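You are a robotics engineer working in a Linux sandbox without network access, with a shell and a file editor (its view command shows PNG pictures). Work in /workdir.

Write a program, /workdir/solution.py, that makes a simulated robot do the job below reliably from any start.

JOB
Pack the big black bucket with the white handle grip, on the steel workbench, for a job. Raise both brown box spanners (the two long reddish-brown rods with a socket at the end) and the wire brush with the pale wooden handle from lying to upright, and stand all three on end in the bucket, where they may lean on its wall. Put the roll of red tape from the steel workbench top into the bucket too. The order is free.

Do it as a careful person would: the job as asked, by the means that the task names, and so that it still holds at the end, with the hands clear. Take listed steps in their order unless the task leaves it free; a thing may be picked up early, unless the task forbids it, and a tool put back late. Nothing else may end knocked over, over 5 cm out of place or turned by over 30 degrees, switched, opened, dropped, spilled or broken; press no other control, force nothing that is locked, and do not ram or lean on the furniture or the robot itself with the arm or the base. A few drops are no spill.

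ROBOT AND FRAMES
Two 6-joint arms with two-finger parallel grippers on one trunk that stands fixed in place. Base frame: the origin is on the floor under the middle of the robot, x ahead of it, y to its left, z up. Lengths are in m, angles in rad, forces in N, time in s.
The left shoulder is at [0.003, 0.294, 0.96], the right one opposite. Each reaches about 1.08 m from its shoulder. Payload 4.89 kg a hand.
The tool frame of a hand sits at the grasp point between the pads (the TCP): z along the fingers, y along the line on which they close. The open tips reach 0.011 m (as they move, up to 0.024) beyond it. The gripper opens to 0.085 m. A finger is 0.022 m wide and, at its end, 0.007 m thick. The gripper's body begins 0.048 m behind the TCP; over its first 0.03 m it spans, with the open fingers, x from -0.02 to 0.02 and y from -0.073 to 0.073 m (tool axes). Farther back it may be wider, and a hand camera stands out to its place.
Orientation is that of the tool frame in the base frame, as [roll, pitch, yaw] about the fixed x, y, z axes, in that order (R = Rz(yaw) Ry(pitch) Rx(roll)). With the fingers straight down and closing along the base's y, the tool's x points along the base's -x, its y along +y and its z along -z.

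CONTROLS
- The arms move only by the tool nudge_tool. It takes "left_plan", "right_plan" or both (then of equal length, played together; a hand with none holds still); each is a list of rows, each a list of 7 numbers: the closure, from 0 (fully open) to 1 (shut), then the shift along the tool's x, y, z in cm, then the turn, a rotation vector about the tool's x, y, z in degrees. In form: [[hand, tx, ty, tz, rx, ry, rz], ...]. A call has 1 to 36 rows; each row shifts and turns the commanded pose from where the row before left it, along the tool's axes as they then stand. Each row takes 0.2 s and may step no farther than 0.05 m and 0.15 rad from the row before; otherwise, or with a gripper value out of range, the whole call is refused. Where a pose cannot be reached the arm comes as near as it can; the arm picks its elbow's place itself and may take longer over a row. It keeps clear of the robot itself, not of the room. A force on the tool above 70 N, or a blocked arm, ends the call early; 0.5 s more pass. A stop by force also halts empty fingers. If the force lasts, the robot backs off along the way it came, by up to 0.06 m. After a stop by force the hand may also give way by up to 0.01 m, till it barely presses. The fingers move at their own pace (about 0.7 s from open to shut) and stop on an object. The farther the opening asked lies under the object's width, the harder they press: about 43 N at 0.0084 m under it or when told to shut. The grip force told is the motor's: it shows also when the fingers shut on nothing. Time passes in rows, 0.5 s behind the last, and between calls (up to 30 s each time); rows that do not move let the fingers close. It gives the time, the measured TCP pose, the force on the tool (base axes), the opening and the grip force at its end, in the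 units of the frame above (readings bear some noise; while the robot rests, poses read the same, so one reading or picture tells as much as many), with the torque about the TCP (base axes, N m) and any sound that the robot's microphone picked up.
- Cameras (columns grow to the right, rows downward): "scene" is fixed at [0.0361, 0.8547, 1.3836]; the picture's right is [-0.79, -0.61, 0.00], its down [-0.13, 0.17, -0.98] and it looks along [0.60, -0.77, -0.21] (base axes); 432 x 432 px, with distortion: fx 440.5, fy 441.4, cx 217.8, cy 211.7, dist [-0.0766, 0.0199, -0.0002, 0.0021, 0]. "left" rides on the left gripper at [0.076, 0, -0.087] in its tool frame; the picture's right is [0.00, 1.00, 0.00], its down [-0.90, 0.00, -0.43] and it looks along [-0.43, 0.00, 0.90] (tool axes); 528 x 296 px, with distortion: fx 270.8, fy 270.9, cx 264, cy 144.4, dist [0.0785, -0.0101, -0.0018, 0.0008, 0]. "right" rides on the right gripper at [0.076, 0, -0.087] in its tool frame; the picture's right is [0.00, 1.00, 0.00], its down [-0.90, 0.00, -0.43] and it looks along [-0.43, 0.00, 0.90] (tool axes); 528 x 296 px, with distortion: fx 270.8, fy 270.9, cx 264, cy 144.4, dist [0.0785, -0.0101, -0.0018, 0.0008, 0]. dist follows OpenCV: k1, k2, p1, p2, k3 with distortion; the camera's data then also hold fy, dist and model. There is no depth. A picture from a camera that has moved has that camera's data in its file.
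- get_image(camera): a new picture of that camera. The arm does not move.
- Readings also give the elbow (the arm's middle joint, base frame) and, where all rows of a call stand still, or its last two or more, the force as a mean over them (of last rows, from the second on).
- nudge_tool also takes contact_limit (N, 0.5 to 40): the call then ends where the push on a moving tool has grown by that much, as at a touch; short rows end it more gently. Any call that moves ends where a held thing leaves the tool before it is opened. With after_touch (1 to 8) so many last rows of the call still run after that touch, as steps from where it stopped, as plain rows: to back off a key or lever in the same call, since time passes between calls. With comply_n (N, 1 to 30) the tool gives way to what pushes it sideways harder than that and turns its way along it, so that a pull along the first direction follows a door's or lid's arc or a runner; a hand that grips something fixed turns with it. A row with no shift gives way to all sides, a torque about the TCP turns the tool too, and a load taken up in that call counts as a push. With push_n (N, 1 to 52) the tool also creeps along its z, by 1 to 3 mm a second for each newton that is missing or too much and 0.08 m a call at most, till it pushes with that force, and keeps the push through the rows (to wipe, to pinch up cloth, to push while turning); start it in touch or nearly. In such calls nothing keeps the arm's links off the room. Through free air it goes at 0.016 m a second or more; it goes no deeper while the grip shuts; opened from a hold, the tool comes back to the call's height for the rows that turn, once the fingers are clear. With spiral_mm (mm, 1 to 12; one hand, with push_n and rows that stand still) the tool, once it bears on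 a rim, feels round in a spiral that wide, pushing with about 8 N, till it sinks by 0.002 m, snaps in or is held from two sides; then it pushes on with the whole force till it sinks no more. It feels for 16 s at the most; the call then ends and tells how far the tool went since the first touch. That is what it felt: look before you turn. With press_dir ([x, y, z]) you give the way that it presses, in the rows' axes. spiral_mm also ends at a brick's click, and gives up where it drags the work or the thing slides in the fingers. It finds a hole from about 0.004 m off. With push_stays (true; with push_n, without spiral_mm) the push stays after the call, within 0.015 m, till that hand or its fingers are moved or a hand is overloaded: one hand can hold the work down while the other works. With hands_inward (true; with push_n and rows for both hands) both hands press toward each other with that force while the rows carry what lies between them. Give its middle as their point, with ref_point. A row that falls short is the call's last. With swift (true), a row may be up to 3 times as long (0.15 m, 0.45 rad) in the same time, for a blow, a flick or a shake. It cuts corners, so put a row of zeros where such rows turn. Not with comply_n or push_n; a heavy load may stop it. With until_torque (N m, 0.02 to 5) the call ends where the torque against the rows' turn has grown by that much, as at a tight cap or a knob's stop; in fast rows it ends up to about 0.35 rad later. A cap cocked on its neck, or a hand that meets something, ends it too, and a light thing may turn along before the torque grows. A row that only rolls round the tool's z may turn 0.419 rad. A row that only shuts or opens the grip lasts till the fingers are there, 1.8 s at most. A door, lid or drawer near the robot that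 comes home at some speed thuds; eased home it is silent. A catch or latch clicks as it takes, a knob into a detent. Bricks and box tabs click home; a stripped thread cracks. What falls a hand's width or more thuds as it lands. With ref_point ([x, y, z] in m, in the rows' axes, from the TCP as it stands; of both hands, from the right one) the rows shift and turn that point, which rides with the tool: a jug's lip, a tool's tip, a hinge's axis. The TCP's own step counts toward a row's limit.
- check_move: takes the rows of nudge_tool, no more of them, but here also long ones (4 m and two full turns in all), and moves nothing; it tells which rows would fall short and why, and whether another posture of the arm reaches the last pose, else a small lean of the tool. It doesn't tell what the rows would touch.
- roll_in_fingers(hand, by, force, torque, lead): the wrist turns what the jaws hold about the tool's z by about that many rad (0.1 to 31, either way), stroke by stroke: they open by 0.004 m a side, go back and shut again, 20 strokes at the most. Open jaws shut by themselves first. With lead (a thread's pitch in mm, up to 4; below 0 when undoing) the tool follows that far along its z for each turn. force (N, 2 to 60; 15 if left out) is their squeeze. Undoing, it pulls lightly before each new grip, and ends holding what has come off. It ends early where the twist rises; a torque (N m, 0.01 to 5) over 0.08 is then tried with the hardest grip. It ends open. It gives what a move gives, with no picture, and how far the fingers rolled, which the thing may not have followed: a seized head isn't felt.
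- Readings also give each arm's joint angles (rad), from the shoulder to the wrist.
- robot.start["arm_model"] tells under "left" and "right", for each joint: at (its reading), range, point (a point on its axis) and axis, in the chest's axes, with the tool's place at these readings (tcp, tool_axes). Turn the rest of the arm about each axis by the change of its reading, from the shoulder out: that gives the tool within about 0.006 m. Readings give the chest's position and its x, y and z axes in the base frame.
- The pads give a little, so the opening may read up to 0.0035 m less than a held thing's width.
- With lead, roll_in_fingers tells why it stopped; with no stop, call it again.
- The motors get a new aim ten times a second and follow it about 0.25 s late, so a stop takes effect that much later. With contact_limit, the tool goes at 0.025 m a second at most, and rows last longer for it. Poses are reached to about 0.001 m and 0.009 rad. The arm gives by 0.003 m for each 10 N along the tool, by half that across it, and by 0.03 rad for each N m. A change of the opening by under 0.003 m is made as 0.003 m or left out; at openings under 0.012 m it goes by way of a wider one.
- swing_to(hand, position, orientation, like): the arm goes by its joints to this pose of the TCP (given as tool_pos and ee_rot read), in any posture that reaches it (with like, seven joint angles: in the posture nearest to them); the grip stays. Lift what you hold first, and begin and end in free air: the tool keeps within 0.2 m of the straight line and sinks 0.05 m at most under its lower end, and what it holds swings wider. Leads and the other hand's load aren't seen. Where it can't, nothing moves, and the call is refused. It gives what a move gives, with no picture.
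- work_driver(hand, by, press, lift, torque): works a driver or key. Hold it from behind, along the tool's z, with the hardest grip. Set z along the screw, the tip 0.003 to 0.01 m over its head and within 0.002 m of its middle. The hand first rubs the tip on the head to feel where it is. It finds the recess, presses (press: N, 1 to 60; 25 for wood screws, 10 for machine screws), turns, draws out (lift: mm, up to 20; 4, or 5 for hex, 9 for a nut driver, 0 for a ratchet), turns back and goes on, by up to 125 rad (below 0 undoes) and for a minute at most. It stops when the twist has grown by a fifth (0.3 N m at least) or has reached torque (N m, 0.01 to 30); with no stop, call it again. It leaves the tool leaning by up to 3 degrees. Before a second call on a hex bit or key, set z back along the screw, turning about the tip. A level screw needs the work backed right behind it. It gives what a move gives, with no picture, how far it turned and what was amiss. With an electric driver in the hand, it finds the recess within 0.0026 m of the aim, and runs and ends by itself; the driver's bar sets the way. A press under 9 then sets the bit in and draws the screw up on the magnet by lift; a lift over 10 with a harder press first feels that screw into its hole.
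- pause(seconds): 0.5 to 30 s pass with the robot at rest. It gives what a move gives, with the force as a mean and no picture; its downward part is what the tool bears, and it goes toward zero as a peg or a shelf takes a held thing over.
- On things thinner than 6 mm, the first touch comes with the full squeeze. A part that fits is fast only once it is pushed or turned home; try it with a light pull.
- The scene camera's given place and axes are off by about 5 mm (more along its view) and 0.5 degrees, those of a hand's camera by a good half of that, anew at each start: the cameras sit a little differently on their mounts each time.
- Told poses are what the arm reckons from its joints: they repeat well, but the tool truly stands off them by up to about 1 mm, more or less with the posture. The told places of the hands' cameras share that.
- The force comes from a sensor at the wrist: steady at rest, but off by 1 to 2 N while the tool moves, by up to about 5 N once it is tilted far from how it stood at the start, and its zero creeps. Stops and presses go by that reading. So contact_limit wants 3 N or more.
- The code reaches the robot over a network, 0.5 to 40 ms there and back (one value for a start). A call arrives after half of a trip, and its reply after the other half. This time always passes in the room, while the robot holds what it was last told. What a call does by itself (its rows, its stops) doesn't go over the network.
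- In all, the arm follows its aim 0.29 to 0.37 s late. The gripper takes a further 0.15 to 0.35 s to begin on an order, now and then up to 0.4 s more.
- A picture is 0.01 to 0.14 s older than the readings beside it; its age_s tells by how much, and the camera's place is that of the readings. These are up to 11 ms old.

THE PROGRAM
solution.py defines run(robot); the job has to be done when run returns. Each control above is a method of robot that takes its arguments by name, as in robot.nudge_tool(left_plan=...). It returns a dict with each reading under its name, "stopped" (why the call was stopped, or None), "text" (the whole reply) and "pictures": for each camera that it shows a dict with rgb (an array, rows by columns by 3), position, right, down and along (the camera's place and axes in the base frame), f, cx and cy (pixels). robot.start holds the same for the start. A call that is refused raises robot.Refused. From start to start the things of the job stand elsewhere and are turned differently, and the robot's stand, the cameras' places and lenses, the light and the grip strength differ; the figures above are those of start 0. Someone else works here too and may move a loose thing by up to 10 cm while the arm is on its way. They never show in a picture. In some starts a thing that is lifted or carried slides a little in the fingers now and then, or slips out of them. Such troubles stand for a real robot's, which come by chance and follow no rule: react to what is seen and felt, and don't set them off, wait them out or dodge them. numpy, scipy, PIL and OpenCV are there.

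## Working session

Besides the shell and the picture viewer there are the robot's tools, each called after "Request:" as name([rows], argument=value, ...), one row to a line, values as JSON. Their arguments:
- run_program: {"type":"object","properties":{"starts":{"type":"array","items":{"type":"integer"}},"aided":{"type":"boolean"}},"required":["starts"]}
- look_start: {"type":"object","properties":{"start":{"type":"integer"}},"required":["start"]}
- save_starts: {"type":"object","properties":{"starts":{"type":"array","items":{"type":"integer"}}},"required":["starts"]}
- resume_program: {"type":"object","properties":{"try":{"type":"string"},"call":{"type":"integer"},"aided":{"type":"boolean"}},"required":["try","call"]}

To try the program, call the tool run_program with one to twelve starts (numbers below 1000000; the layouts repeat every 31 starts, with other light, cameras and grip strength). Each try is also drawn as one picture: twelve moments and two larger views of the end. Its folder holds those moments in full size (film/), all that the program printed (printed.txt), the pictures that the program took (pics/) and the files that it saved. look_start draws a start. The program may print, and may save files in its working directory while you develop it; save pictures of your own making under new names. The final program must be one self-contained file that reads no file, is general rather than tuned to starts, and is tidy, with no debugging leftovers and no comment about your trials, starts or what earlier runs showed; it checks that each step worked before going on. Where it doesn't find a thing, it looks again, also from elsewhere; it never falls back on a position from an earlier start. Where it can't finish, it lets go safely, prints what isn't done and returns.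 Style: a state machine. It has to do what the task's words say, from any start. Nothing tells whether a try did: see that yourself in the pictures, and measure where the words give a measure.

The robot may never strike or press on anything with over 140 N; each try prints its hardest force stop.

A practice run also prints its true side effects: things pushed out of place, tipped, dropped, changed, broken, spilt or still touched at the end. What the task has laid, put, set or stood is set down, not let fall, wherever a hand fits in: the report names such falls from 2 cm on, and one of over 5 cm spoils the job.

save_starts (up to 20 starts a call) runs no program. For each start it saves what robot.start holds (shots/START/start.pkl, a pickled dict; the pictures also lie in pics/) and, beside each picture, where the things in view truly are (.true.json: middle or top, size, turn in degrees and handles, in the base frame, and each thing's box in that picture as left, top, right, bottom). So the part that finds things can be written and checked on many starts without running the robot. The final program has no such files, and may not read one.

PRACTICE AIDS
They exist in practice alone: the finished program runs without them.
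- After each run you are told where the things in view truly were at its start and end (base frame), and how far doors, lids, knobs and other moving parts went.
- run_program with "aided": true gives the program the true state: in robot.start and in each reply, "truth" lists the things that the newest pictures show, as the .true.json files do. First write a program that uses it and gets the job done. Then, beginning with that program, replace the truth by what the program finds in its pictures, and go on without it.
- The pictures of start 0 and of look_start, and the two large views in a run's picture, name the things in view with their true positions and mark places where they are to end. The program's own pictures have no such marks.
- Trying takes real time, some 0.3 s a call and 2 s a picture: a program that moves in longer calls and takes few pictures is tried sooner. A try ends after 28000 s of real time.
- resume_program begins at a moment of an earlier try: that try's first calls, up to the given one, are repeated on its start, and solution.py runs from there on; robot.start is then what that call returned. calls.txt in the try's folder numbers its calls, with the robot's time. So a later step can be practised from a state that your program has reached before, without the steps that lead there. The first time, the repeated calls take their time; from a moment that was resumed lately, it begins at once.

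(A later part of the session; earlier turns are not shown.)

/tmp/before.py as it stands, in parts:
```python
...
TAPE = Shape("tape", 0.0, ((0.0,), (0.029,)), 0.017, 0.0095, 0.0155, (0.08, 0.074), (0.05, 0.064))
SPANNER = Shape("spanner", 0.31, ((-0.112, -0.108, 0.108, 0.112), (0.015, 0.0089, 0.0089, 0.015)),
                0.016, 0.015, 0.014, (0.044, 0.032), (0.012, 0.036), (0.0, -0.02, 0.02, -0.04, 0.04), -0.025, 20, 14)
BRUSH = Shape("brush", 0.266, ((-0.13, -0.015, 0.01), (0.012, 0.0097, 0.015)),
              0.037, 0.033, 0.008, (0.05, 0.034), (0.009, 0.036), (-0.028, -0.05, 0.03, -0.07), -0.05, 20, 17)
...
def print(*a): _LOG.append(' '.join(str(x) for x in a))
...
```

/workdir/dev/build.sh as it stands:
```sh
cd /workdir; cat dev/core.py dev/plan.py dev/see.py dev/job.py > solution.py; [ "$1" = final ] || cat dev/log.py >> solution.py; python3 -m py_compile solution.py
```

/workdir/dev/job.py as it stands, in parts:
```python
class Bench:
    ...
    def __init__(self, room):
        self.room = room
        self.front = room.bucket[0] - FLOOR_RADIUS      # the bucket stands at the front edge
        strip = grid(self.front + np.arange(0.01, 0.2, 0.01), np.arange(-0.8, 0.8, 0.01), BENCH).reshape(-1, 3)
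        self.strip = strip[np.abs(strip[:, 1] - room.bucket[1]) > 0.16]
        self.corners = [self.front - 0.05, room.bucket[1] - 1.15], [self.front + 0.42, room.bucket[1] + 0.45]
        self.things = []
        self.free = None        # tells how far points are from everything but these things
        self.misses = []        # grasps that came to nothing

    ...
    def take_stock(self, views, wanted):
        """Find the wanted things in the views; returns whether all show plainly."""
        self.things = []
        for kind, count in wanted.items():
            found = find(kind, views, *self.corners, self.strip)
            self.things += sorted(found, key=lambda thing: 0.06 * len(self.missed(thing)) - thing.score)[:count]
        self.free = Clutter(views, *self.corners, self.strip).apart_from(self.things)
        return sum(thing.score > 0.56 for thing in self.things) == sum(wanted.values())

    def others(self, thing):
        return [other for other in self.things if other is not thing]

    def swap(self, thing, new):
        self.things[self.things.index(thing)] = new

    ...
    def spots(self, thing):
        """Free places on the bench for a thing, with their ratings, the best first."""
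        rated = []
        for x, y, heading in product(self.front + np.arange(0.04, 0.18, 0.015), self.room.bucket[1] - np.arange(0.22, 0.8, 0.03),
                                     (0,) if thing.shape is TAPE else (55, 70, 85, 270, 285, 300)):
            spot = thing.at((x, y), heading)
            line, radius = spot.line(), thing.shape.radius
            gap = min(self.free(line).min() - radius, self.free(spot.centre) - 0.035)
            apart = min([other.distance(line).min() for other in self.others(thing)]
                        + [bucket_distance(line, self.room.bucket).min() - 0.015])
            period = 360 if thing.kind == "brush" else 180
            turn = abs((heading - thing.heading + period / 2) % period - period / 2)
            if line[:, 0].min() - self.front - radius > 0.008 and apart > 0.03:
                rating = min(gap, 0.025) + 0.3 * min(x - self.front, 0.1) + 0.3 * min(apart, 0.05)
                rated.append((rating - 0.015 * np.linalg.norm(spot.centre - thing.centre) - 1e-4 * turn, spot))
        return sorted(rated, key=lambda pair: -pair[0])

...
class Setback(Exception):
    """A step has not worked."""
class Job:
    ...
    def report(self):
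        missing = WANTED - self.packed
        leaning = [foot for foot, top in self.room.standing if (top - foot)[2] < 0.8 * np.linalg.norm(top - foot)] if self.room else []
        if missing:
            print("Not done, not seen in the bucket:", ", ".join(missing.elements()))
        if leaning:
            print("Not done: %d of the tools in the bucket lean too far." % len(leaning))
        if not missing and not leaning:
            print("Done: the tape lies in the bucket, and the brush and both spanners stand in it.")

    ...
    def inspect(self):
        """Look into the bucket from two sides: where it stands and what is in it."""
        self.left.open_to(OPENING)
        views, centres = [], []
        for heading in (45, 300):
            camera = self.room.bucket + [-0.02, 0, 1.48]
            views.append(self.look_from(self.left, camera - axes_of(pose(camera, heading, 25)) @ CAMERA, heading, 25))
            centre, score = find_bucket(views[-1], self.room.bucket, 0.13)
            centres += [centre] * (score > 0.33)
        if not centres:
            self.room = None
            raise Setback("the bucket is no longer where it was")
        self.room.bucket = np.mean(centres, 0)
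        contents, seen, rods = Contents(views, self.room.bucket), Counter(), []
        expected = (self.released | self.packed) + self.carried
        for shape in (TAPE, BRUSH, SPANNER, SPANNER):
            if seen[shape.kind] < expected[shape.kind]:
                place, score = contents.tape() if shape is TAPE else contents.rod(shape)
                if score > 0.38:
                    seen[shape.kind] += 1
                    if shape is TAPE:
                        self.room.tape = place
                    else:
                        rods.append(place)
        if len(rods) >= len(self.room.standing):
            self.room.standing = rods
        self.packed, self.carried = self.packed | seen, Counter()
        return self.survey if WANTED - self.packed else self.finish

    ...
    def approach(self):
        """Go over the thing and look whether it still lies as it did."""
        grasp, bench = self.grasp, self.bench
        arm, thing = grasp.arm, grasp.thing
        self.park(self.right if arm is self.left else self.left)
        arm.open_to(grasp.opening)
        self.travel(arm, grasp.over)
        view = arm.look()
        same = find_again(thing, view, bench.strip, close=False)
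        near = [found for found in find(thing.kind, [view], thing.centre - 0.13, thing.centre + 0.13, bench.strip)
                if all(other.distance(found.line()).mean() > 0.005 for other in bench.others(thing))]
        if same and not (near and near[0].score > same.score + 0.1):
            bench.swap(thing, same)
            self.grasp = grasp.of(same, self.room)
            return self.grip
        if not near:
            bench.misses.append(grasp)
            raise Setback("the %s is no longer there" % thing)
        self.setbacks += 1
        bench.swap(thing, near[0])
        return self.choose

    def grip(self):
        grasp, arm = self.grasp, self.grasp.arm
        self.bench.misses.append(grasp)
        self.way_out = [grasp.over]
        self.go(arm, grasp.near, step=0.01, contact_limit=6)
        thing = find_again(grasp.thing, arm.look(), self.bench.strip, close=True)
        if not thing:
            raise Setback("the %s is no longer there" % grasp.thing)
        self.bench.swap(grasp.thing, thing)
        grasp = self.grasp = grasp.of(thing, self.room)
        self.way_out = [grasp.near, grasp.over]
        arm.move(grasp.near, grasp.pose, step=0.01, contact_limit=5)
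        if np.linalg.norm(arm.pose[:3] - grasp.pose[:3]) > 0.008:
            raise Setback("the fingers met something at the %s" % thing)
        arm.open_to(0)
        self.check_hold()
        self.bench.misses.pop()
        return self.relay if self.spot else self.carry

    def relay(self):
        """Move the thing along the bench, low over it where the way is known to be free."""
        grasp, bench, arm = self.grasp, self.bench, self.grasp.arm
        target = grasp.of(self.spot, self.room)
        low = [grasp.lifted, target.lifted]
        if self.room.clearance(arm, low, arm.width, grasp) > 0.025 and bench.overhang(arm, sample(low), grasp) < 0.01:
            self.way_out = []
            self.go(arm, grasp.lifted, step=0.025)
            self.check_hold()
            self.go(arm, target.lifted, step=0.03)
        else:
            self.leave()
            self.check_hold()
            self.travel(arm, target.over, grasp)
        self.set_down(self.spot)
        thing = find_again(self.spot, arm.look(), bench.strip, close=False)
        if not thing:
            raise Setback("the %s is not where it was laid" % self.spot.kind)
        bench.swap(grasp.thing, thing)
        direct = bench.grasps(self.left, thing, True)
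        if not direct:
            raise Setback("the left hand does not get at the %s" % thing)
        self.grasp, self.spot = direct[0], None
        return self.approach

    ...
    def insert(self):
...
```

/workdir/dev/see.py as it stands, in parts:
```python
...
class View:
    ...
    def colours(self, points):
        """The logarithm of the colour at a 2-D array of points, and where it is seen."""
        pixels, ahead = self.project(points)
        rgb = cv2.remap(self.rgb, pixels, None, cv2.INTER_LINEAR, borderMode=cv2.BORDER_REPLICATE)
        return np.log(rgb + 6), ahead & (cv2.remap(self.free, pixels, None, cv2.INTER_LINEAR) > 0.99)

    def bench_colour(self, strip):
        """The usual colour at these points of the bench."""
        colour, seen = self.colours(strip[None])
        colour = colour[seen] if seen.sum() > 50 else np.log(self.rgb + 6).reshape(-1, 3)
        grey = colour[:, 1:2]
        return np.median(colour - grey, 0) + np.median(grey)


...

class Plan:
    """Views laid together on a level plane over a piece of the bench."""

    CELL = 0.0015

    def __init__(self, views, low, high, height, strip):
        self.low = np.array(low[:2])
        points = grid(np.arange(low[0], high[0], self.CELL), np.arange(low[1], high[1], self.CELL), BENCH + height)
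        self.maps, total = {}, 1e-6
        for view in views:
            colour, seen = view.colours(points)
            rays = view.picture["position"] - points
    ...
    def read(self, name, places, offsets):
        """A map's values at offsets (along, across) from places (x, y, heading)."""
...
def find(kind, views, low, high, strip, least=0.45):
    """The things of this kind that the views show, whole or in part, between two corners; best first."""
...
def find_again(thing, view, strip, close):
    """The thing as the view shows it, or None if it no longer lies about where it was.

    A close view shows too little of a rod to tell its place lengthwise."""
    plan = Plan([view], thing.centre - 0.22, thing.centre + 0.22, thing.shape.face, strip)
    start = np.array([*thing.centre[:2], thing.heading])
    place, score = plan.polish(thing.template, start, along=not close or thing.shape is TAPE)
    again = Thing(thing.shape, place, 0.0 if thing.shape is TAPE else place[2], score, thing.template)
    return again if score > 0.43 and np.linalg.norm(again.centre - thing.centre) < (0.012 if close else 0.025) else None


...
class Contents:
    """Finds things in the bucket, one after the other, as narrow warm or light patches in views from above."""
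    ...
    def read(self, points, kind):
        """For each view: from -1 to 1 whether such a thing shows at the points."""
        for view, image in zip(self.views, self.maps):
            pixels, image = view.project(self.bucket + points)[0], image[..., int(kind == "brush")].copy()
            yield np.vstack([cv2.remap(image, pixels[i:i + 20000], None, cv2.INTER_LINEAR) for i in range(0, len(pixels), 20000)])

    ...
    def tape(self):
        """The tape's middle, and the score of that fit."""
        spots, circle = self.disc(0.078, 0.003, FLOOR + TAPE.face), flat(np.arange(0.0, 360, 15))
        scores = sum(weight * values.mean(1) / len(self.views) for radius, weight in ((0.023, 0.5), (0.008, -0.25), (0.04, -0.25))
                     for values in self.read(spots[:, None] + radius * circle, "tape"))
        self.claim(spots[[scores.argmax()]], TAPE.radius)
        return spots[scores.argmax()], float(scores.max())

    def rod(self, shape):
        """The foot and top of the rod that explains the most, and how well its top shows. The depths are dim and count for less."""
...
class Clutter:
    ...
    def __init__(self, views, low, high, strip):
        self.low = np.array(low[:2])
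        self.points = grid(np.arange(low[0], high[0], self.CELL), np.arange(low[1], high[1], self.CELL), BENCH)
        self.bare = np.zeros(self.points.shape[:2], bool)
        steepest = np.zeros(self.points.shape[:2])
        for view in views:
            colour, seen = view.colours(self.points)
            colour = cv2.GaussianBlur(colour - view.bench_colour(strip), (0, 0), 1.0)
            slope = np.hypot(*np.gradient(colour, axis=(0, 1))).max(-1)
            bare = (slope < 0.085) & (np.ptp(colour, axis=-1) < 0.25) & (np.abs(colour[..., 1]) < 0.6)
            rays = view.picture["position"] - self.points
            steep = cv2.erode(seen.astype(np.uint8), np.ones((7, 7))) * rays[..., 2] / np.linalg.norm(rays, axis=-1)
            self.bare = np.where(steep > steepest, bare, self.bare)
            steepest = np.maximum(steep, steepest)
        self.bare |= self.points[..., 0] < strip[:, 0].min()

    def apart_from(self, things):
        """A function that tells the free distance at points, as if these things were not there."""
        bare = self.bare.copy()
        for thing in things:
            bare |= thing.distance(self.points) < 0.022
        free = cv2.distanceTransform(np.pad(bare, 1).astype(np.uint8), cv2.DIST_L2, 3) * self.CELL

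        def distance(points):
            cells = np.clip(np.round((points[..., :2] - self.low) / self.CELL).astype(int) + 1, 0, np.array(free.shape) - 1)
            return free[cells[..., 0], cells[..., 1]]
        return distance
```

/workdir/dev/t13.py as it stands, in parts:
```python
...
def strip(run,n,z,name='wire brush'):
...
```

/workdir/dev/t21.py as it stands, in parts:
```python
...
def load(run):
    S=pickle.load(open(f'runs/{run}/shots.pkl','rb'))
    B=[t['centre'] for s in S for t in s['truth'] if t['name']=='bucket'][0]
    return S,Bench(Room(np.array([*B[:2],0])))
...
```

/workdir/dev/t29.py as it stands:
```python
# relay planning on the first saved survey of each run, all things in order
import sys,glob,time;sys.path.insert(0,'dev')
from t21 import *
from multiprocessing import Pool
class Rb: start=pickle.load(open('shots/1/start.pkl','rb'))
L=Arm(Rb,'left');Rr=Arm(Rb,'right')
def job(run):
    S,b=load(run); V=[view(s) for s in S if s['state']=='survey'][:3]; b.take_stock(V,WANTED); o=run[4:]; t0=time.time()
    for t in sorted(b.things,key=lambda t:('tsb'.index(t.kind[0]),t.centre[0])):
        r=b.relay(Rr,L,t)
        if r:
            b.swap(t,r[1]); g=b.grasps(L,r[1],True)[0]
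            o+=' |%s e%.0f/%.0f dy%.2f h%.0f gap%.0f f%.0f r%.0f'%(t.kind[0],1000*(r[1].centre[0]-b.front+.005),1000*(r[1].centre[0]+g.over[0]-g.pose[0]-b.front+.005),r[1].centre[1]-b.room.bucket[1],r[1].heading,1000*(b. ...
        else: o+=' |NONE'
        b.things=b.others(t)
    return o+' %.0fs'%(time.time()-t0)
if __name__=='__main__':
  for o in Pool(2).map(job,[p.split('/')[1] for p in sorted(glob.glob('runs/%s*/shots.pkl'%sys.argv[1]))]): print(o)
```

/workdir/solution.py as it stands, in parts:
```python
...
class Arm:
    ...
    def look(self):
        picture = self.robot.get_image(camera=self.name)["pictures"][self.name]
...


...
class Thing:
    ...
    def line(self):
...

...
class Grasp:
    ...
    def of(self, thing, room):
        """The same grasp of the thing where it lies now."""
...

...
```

View /workdir/v/a.png

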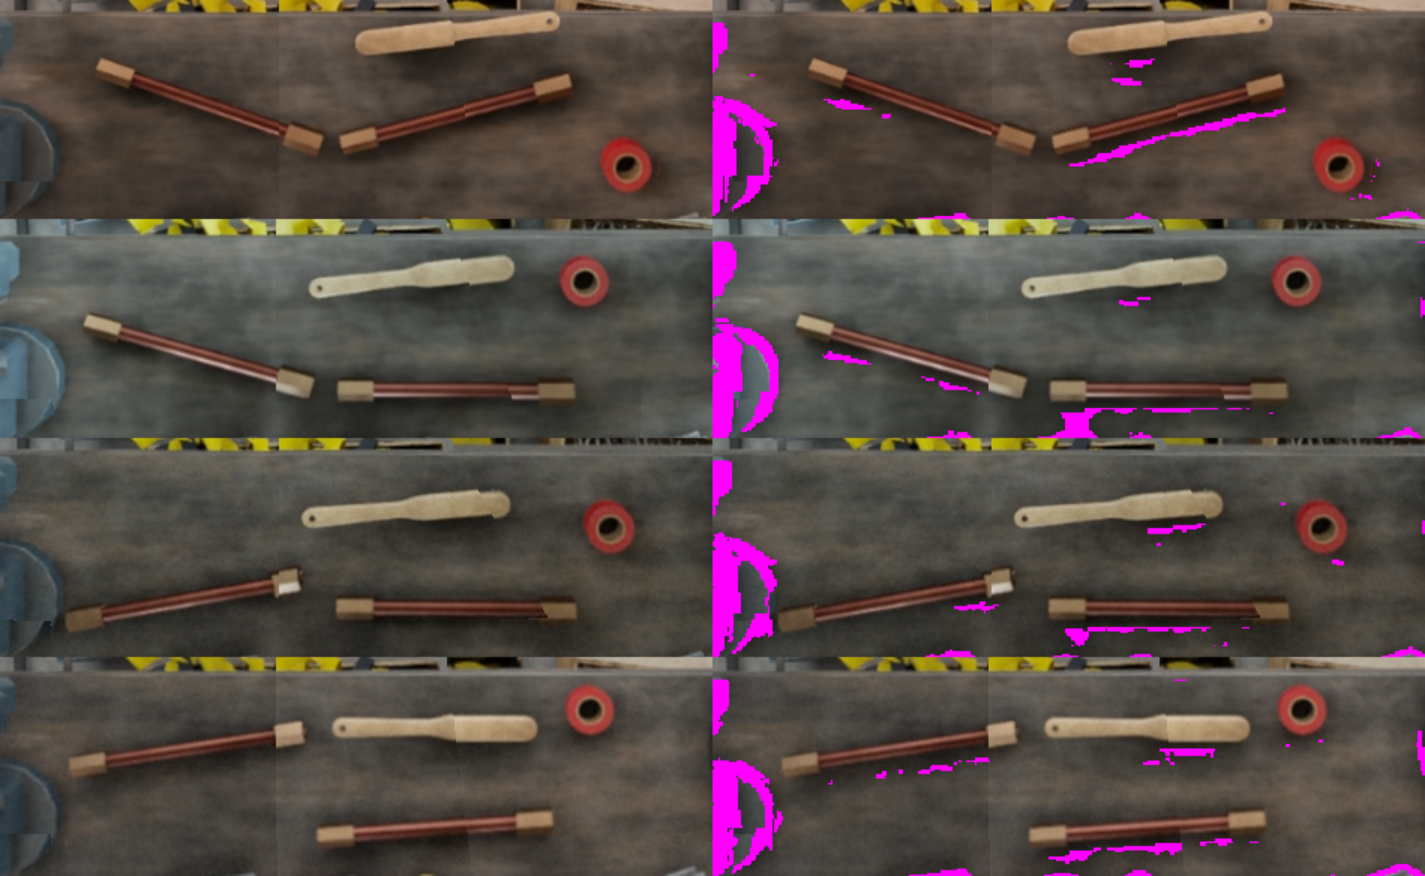

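```bash
cd /workdir; python3 - <<'E'
s=open('dev/see.py').read()
old=s[s.index('        self.bare = np.zeros(self.points'):s.index('        free = cv2.distanceTransform')]
s=s.replace(old,'''        self.bare, self.shade = np.zeros((2, *self.points.shape[:2]), bool)
        steepest = np.zeros(self.points.shape[:2])
        for view in views:
            colour, seen = view.colours(self.points)
            colour = cv2.GaussianBlur(colour - view.bench_colour(strip), (0, 0), 1.0)
            slope = np.hypot(*np.gradient(colour, axis=(0, 1))).max(-1)
            grey, light = np.ptp(colour, axis=-1) < 0.25, colour[..., 1]
            rays = view.picture["position"] - self.points
            steep = cv2.erode(seen.astype(np.uint8), np.ones((7, 7))) * rays[..., 2] / np.linalg.norm(rays, axis=-1)
            self.bare = np.where(steep > steepest, grey & (slope < 0.085) & (np.abs(light) < 0.6), self.bare)
            self.shade = np.where(steep > steepest, grey & (light < 0.1) & (light > -1.0), self.shade)
            steepest = np.maximum(steep, steepest)
        self.bare |= self.points[..., 0] < strip[:, 0].min()

    def apart_from(self, things):
        """A function that tells the free distance at points, as if these things and their shadows were not there."""
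        bare = self.bare.copy()
        for thing in things:
            bare |= thing.distance(self.points) < np.where(self.shade, 0.055, 0.022)
''')
s=s.replace("return again if score > 0.43 and","return again if score > 0.38 and")
open('dev/see.py','w').write(s)
s=open('dev/job.py').read()
s=s.replace("np.arange(0.04, 0.18, 0.015)","np.arange(0.04, 0.21, 0.015)")
open('dev/job.py','w').write(s)
E
sh dev/build.sh; python3 dev/t29.py 01[56]
```

```text
start11 |t e120/120 dy-0.37 h0 gap52 f20 r50 |s e135/107 dy-0.73 h90 gap70 f63 r91 |s e210/179 dy-0.64 h90 gap44 f37 r54 |b e105/105 dy-0.37 h70 gap32 f17 r83 2s
start13 |t e105/105 dy-0.49 h0 gap117 f32 r100 |s e120/120 dy-0.64 h90 gap128 f36 r48 |s e120/95 dy-0.70 h90 gap112 f116 r80 |b e105/105 dy-0.67 h270 gap131 f115 r56 3s
start15 |t e150/150 dy-0.43 h0 gap100 f30 r56 |s e135/107 dy-0.67 h90 gap120 f35 r82 |s e165/136 dy-0.64 h90 gap88 f56 r53 |b e105/105 dy-0.64 h270 gap92 f115 r57 2s
start3 |t e165/133 dy-0.40 h0 gap101 f11 r43 |s e105/79 dy-0.67 h90 gap131 f44 r72 |s e135/135 dy-0.61 h105 gap82 f44 r53 |b e105/105 dy-0.64 h285 gap100 f100 r72 3s
start7 |t e150/150 dy-0.40 h0 gap119 f9 r53 |s e180/147 dy-0.37 h70 gap31 f44 r65 |s e135/110 dy-0.73 h90 gap74 f65 r102 |b e105/76 dy-0.43 h70 gap88 f95 r60 2s
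start8 |t e120/87 dy-0.40 h0 gap131 f32 r57 |s e135/135 dy-0.58 h105 gap74 f24 r36 |s e135/135 dy-0.58 h105 gap74 f24 r36 |b e120/88 dy-0.37 h55 gap74 f100 r58 5s
start0 |t e105/105 dy-0.37 h0 gap117 f21 r51 |s e150/150 dy-0.61 h105 gap68 f12 r50 |s e180/149 dy-0.61 h105 gap39 f41 r53 |b e105/105 dy-0.61 h285 gap100 f100 r49 2s
start16 |t e210/176 dy-0.43 h0 gap47 f18 r50 |s e90/90 dy-0.73 h105 gap77 f95 r61 |s e180/180 dy-0.61 h105 gap39 f33 r49 |b e120/88 dy-0.37 h70 gap102 f109 r58 2s
start18 |t e210/210 dy-0.40 h0 gap61 f13 r45 |s e180/147 dy-0.37 h70 gap28 f42 r65 |s e165/138 dy-0.70 h90 gap84 f79 r79 |b e105/76 dy-0.43 h70 gap88 f95 r60 2s
start19 |t e150/150 dy-0.43 h0 gap105 f22 r55 |s e135/110 dy-0.73 h90 gap65 f99 r102 |s e195/167 dy-0.67 h90 gap57 f54 r53 |b e105/105 dy-0.64 h270 gap131 f115 r51 2s
start20 |t e120/120 dy-0.40 h0 gap80 f44 r55 |s e135/135 dy-0.31 h55 gap44 f40 r61 |s e150/150 dy-0.31 h55 gap32 f103 r68 |b e105/75 dy-0.40 h55 gap59 f52 r102 4s
start21 |t e150/150 dy-0.46 h0 gap98 f27 r81 |s e150/122 dy-0.67 h90 gap97 f63 r70 |s e165/136 dy-0.64 h90 gap85 f73 r53 |b e105/105 dy-0.64 h270 gap102 f115 r57 2s
start22 |t e135/101 dy-0.37 h0 gap116 f12 r52 |s e135/105 dy-0.61 h90 gap114 f14 r49 |s e180/149 dy-0.61 h105 gap37 f51 r53 |b e120/88 dy-0.40 h55 gap74 f100 r107 3s
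start24 |t e135/135 dy-0.40 h0 gap131 f16 r54 |s e135/108 dy-0.64 h90 gap114 f20 r50 |s e135/108 dy-0.64 h90 gap114 f20 r50 |b e105/75 dy-0.40 h55 gap59 f86 r102 3s
start25 |t e90/90 dy-0.37 h0 gap103 f6 r32 |s e105/105 dy-0.79 h105 gap28 f109 r95 |s e195/195 dy-0.64 h90 gap51 f38 r52 |b e120/88 dy-0.40 h85 gap123 f121 r60 2s
start26 |t e105/105 dy-0.37 h0 gap117 f25 r51 |s e105/105 dy-0.76 h105 gap44 f81 r105 |s e180/146 dy-0.37 h85 gap64 f81 r47 |b e120/88 dy-0.40 h85 gap134 f123 r60 1s
start28 |t e60/60 dy-0.43 h0 gap55 f9 r91 |s e75/75 dy-0.70 h105 gap65 f62 r48 |s e75/75 dy-0.70 h105 gap65 f62 r48 |b e105/101 dy-0.28 h55 gap40 f24 r58 3s
start30 |t e150/117 dy-0.40 h0 gap116 f14 r41 |s e105/77 dy-0.64 h105 gap94 f46 r90 |s e105/77 dy-0.64 h105 gap94 f46 r90 |b e120/88 dy-0.37 h55 gap74 f100 r58 3s
```

```bash
cd /workdir; cat > dev/t31.py <<'E'
# contents scores, present vs absent, on all saved inspections
import sys,glob;sys.path.insert(0,'dev')
from t21 import *
from multiprocessing import Pool
KN={'box spanner':'spanner','insulating tape':'tape','wire brush':'brush'}
def job(run):
    S,b=load(run); I=[s for s in S if s['state']=='inspect']; out=[]; done=set()
    for a,c in zip(I[::2],I[1::2]):
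        B=np.array([t['centre'] for t in c['truth'] if t['name']=='bucket'][0])*[1,1,0]
        T=[t for t in c['truth'] if t['name'] in KN and np.linalg.norm((t['centre']-B)[:2])<.12]; have=Counter(KN[t['name']] for t in T)
        if tuple(sorted(have.items())) in done: continue
        done.add(tuple(sorted(have.items())))
        C=Contents([view(a),view(c)],B+[.002,0,0]); n=Counter(); extra=False
        for sh in(TAPE,BRUSH,SPANNER,SPANNER):
            n[sh.kind]+=1; present=n[sh.kind]<=have[sh.kind]; keep=[m.copy() for m in C.maps]
            p,sc=C.tape() if sh is TAPE else C.rod(sh)
            e=min([np.linalg.norm(B+(p if sh is TAPE else (p[0]+p[1])/2)-t['centre']) for t in T if KN[t['name']]==sh.kind],default=0)
            lean=0 if sh is TAPE else np.degrees(np.arccos((p[1]-p[0])[2]/np.linalg.norm(p[1]-p[0])))
            out.append((run,c['n'],sh.kind,present,round(sc,2),round(1000*e),round(lean),have['spanner']))
            if not present: C.maps=keep
    return out
if __name__=='__main__':
  R=sum(Pool(2).map(job,[p.split('/')[1] for p in sorted(glob.glob('runs/%s*/shots.pkl'%sys.argv[1]))]),[])
  for k in('tape','brush','spanner'):
    p=sorted([r for r in R if r[2]==k and r[3]],key=lambda r:r[4]); a=sorted([r for r in R if r[2]==k and not r[3]],key=lambda r:-r[4])
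    print(k,'present',len(p),[r[4] for r in p[:6]],'err',sorted(r[5] for r in p)[-4:],'lean',sorted(r[6] for r in p)[-4:],'absent',len(a),[(r[4],r[7]) for r in a[:8]])
E
time python3 dev/t31.py 01[56]
```

```text
multiprocessing.pool.RemoteTraceback: 
"""
Traceback (most recent call last):
  File "/workdir/dev/t31.py", line 9, in job
    B=np.array([t['centre'] for t in c['truth'] if t['name']=='bucket'][0])*[1,1,0]
               ~~~~~~~~~~~~~~~~~~~~~~~~~~~~~~~~~~~~~~~~~~~~~~~~~~~~~~~~^^^
IndexError: list index out of range
"""

The above exception was the direct cause of the following exception:

Traceback (most recent call last):
  File "/workdir/dev/t31.py", line 23, in <module>
    R=sum(Pool(2).map(job,[p.split('/')[1] for p in sorted(glob.glob('runs/%s*/shots.pkl'%sys.argv[1]))]),[])
          ~~~~~~~~~~~^^^^^^^^^^^^^^^^^^^^^^^^^^^^^^^^^^^^^^^^^^^^^^^^^^^^^^^^^^^^^^^^^^^^^^^^^^^^^^^^^^^^
IndexError: list index out of range

real	0m57.386s
user	1m28.008s
sys	0m14.161s
```

```bash
cd /workdir; sed -i "s/        B=np.array(\[t\['centre'\] for t in c\['truth'\] if t\['name'\]=='bucket'\]\[0\])/        if not c['truth']: continue\n&/" dev/t31.py; time python3 dev/t31.py 01[56]
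```

```text
tape present 72 [0.43, 0.79, 0.8, 0.8, 0.82, 0.82] err [9, 9, 9, 39] lean [0, 0, 0, 0] absent 18 [(0.03, 0), (0.02, 0), (0.02, 0), (0.01, 0), (0.01, 0), (0.01, 0), (0.01, 0), (0.01, 0)]
brush present 27 [0.56, 0.56, 0.85, 0.86, 0.87, 0.87] err [9, 9, 10, 18] lean [17, 18, 20, 20] absent 63 [(0.0, 0), (0.0, 0), (0.0, 0), (0.0, 0), (0.0, 1), (0.0, 2), (0.0, 0), (0.0, 0)]
spanner present 81 [0.63, 0.68, 0.72, 0.74, 0.75, 0.75] err [27, 30, 30, 45] lean [20, 22, 22, 24] absent 99 [(0.31, 0), (0.31, 0), (0.09, 0), (0.09, 0), (0.06, 0), (0.06, 0), (0.05, 1), (0.03, 1)]
real	0m58.460s
user	1m38.104s
sys	0m16.043s
```

```bash
cd /workdir; python3 - <<'E'
s=open('dev/job.py').read()
s=s.replace("self.corners = [self.front - 0.05, room.bucket[1] - 1.15]","self.corners = [self.front - 0.01, room.bucket[1] - 1.15]")
s=s.replace("return sum(thing.score > 0.56 for thing","return sum(thing.score > PLAIN for thing")
s=s.replace('''    def others(self, thing):
''','''    def find_near(self, thing, view):
        """The plainest thing of its kind about where this one lay, other than the known ones, or None."""
        low, high = np.maximum(thing.centre[:2] - 0.13, self.corners[0]), thing.centre[:2] + 0.13
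        return next((found for found in find(thing.kind, [view], low, high, self.strip) if found.score > PLAIN
                     and all(other.distance(found.line()).mean() > 0.005 for other in self.others(thing))), None)

    def others(self, thing):
''')
old=s[s.index("        same = find_again(thing, view, bench.strip, close=False)\n        near"):s.index("    def grip(self):")]
s=s.replace(old,'''        same, near = find_again(thing, view, bench.strip, close=False), bench.find_near(thing, view)
        if same and max(same.score, thing.score) > PLAIN and not (near and near.score > same.score + 0.1):
            bench.swap(thing, same)
            self.grasp = grasp.of(same, self.room)
            return self.grip
        if not near:
            bench.misses.append(grasp)
            raise Setback("the %s is no longer there" % thing)
        self.setbacks += 1
        bench.swap(thing, near)
        return self.choose

''')
s=s.replace("if score > 0.38:\n                    seen","if score > 0.35:\n                    seen").replace("< 0.8 * np.linalg.norm(top - foot)","< 0.85 * np.linalg.norm(top - foot)")
s=s.replace('''        thing = find_again(self.spot, arm.look(), bench.strip, close=False)
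        if not thing:
            raise Setback("the %s is not where it was laid" % self.spot.kind)
''','''        thing = find_again(self.spot, arm.look(), bench.strip, close=False)
        if not thing:
            raise Setback("the %s is not where it was laid" % self.spot.kind)
        thing.score = max(thing.score, self.spot.score)
''')
open('dev/job.py','w').write(s)
s=open('dev/see.py').read()
s=s.replace('''

class Plan:
''','''PLAIN = 0.56        # the score from which a fit leaves no doubt


class Plan:
''')
open('dev/see.py','w').write(s)
E
sh dev/build.sh; grep -n -B4 -A3 "^PLAIN" solution.py
```

```text
527-                       patch("wood", -0.3, (0.006, 0.125), (0.009, 0.018), (-side,)),
528-                       patch("wire", 0.25, (0.018, 0.12), (0.011, 0.028), (side,)),
529-                       patch("wood", -0.15, (0.018, 0.12), (0.009, 0.015), (side,)), *BRUSH_ENDS]) for side in (-1, 1)],
530-]
531:PLAIN = 0.56        # the score from which a fit leaves no doubt
532-
533-
534-class Plan:
```

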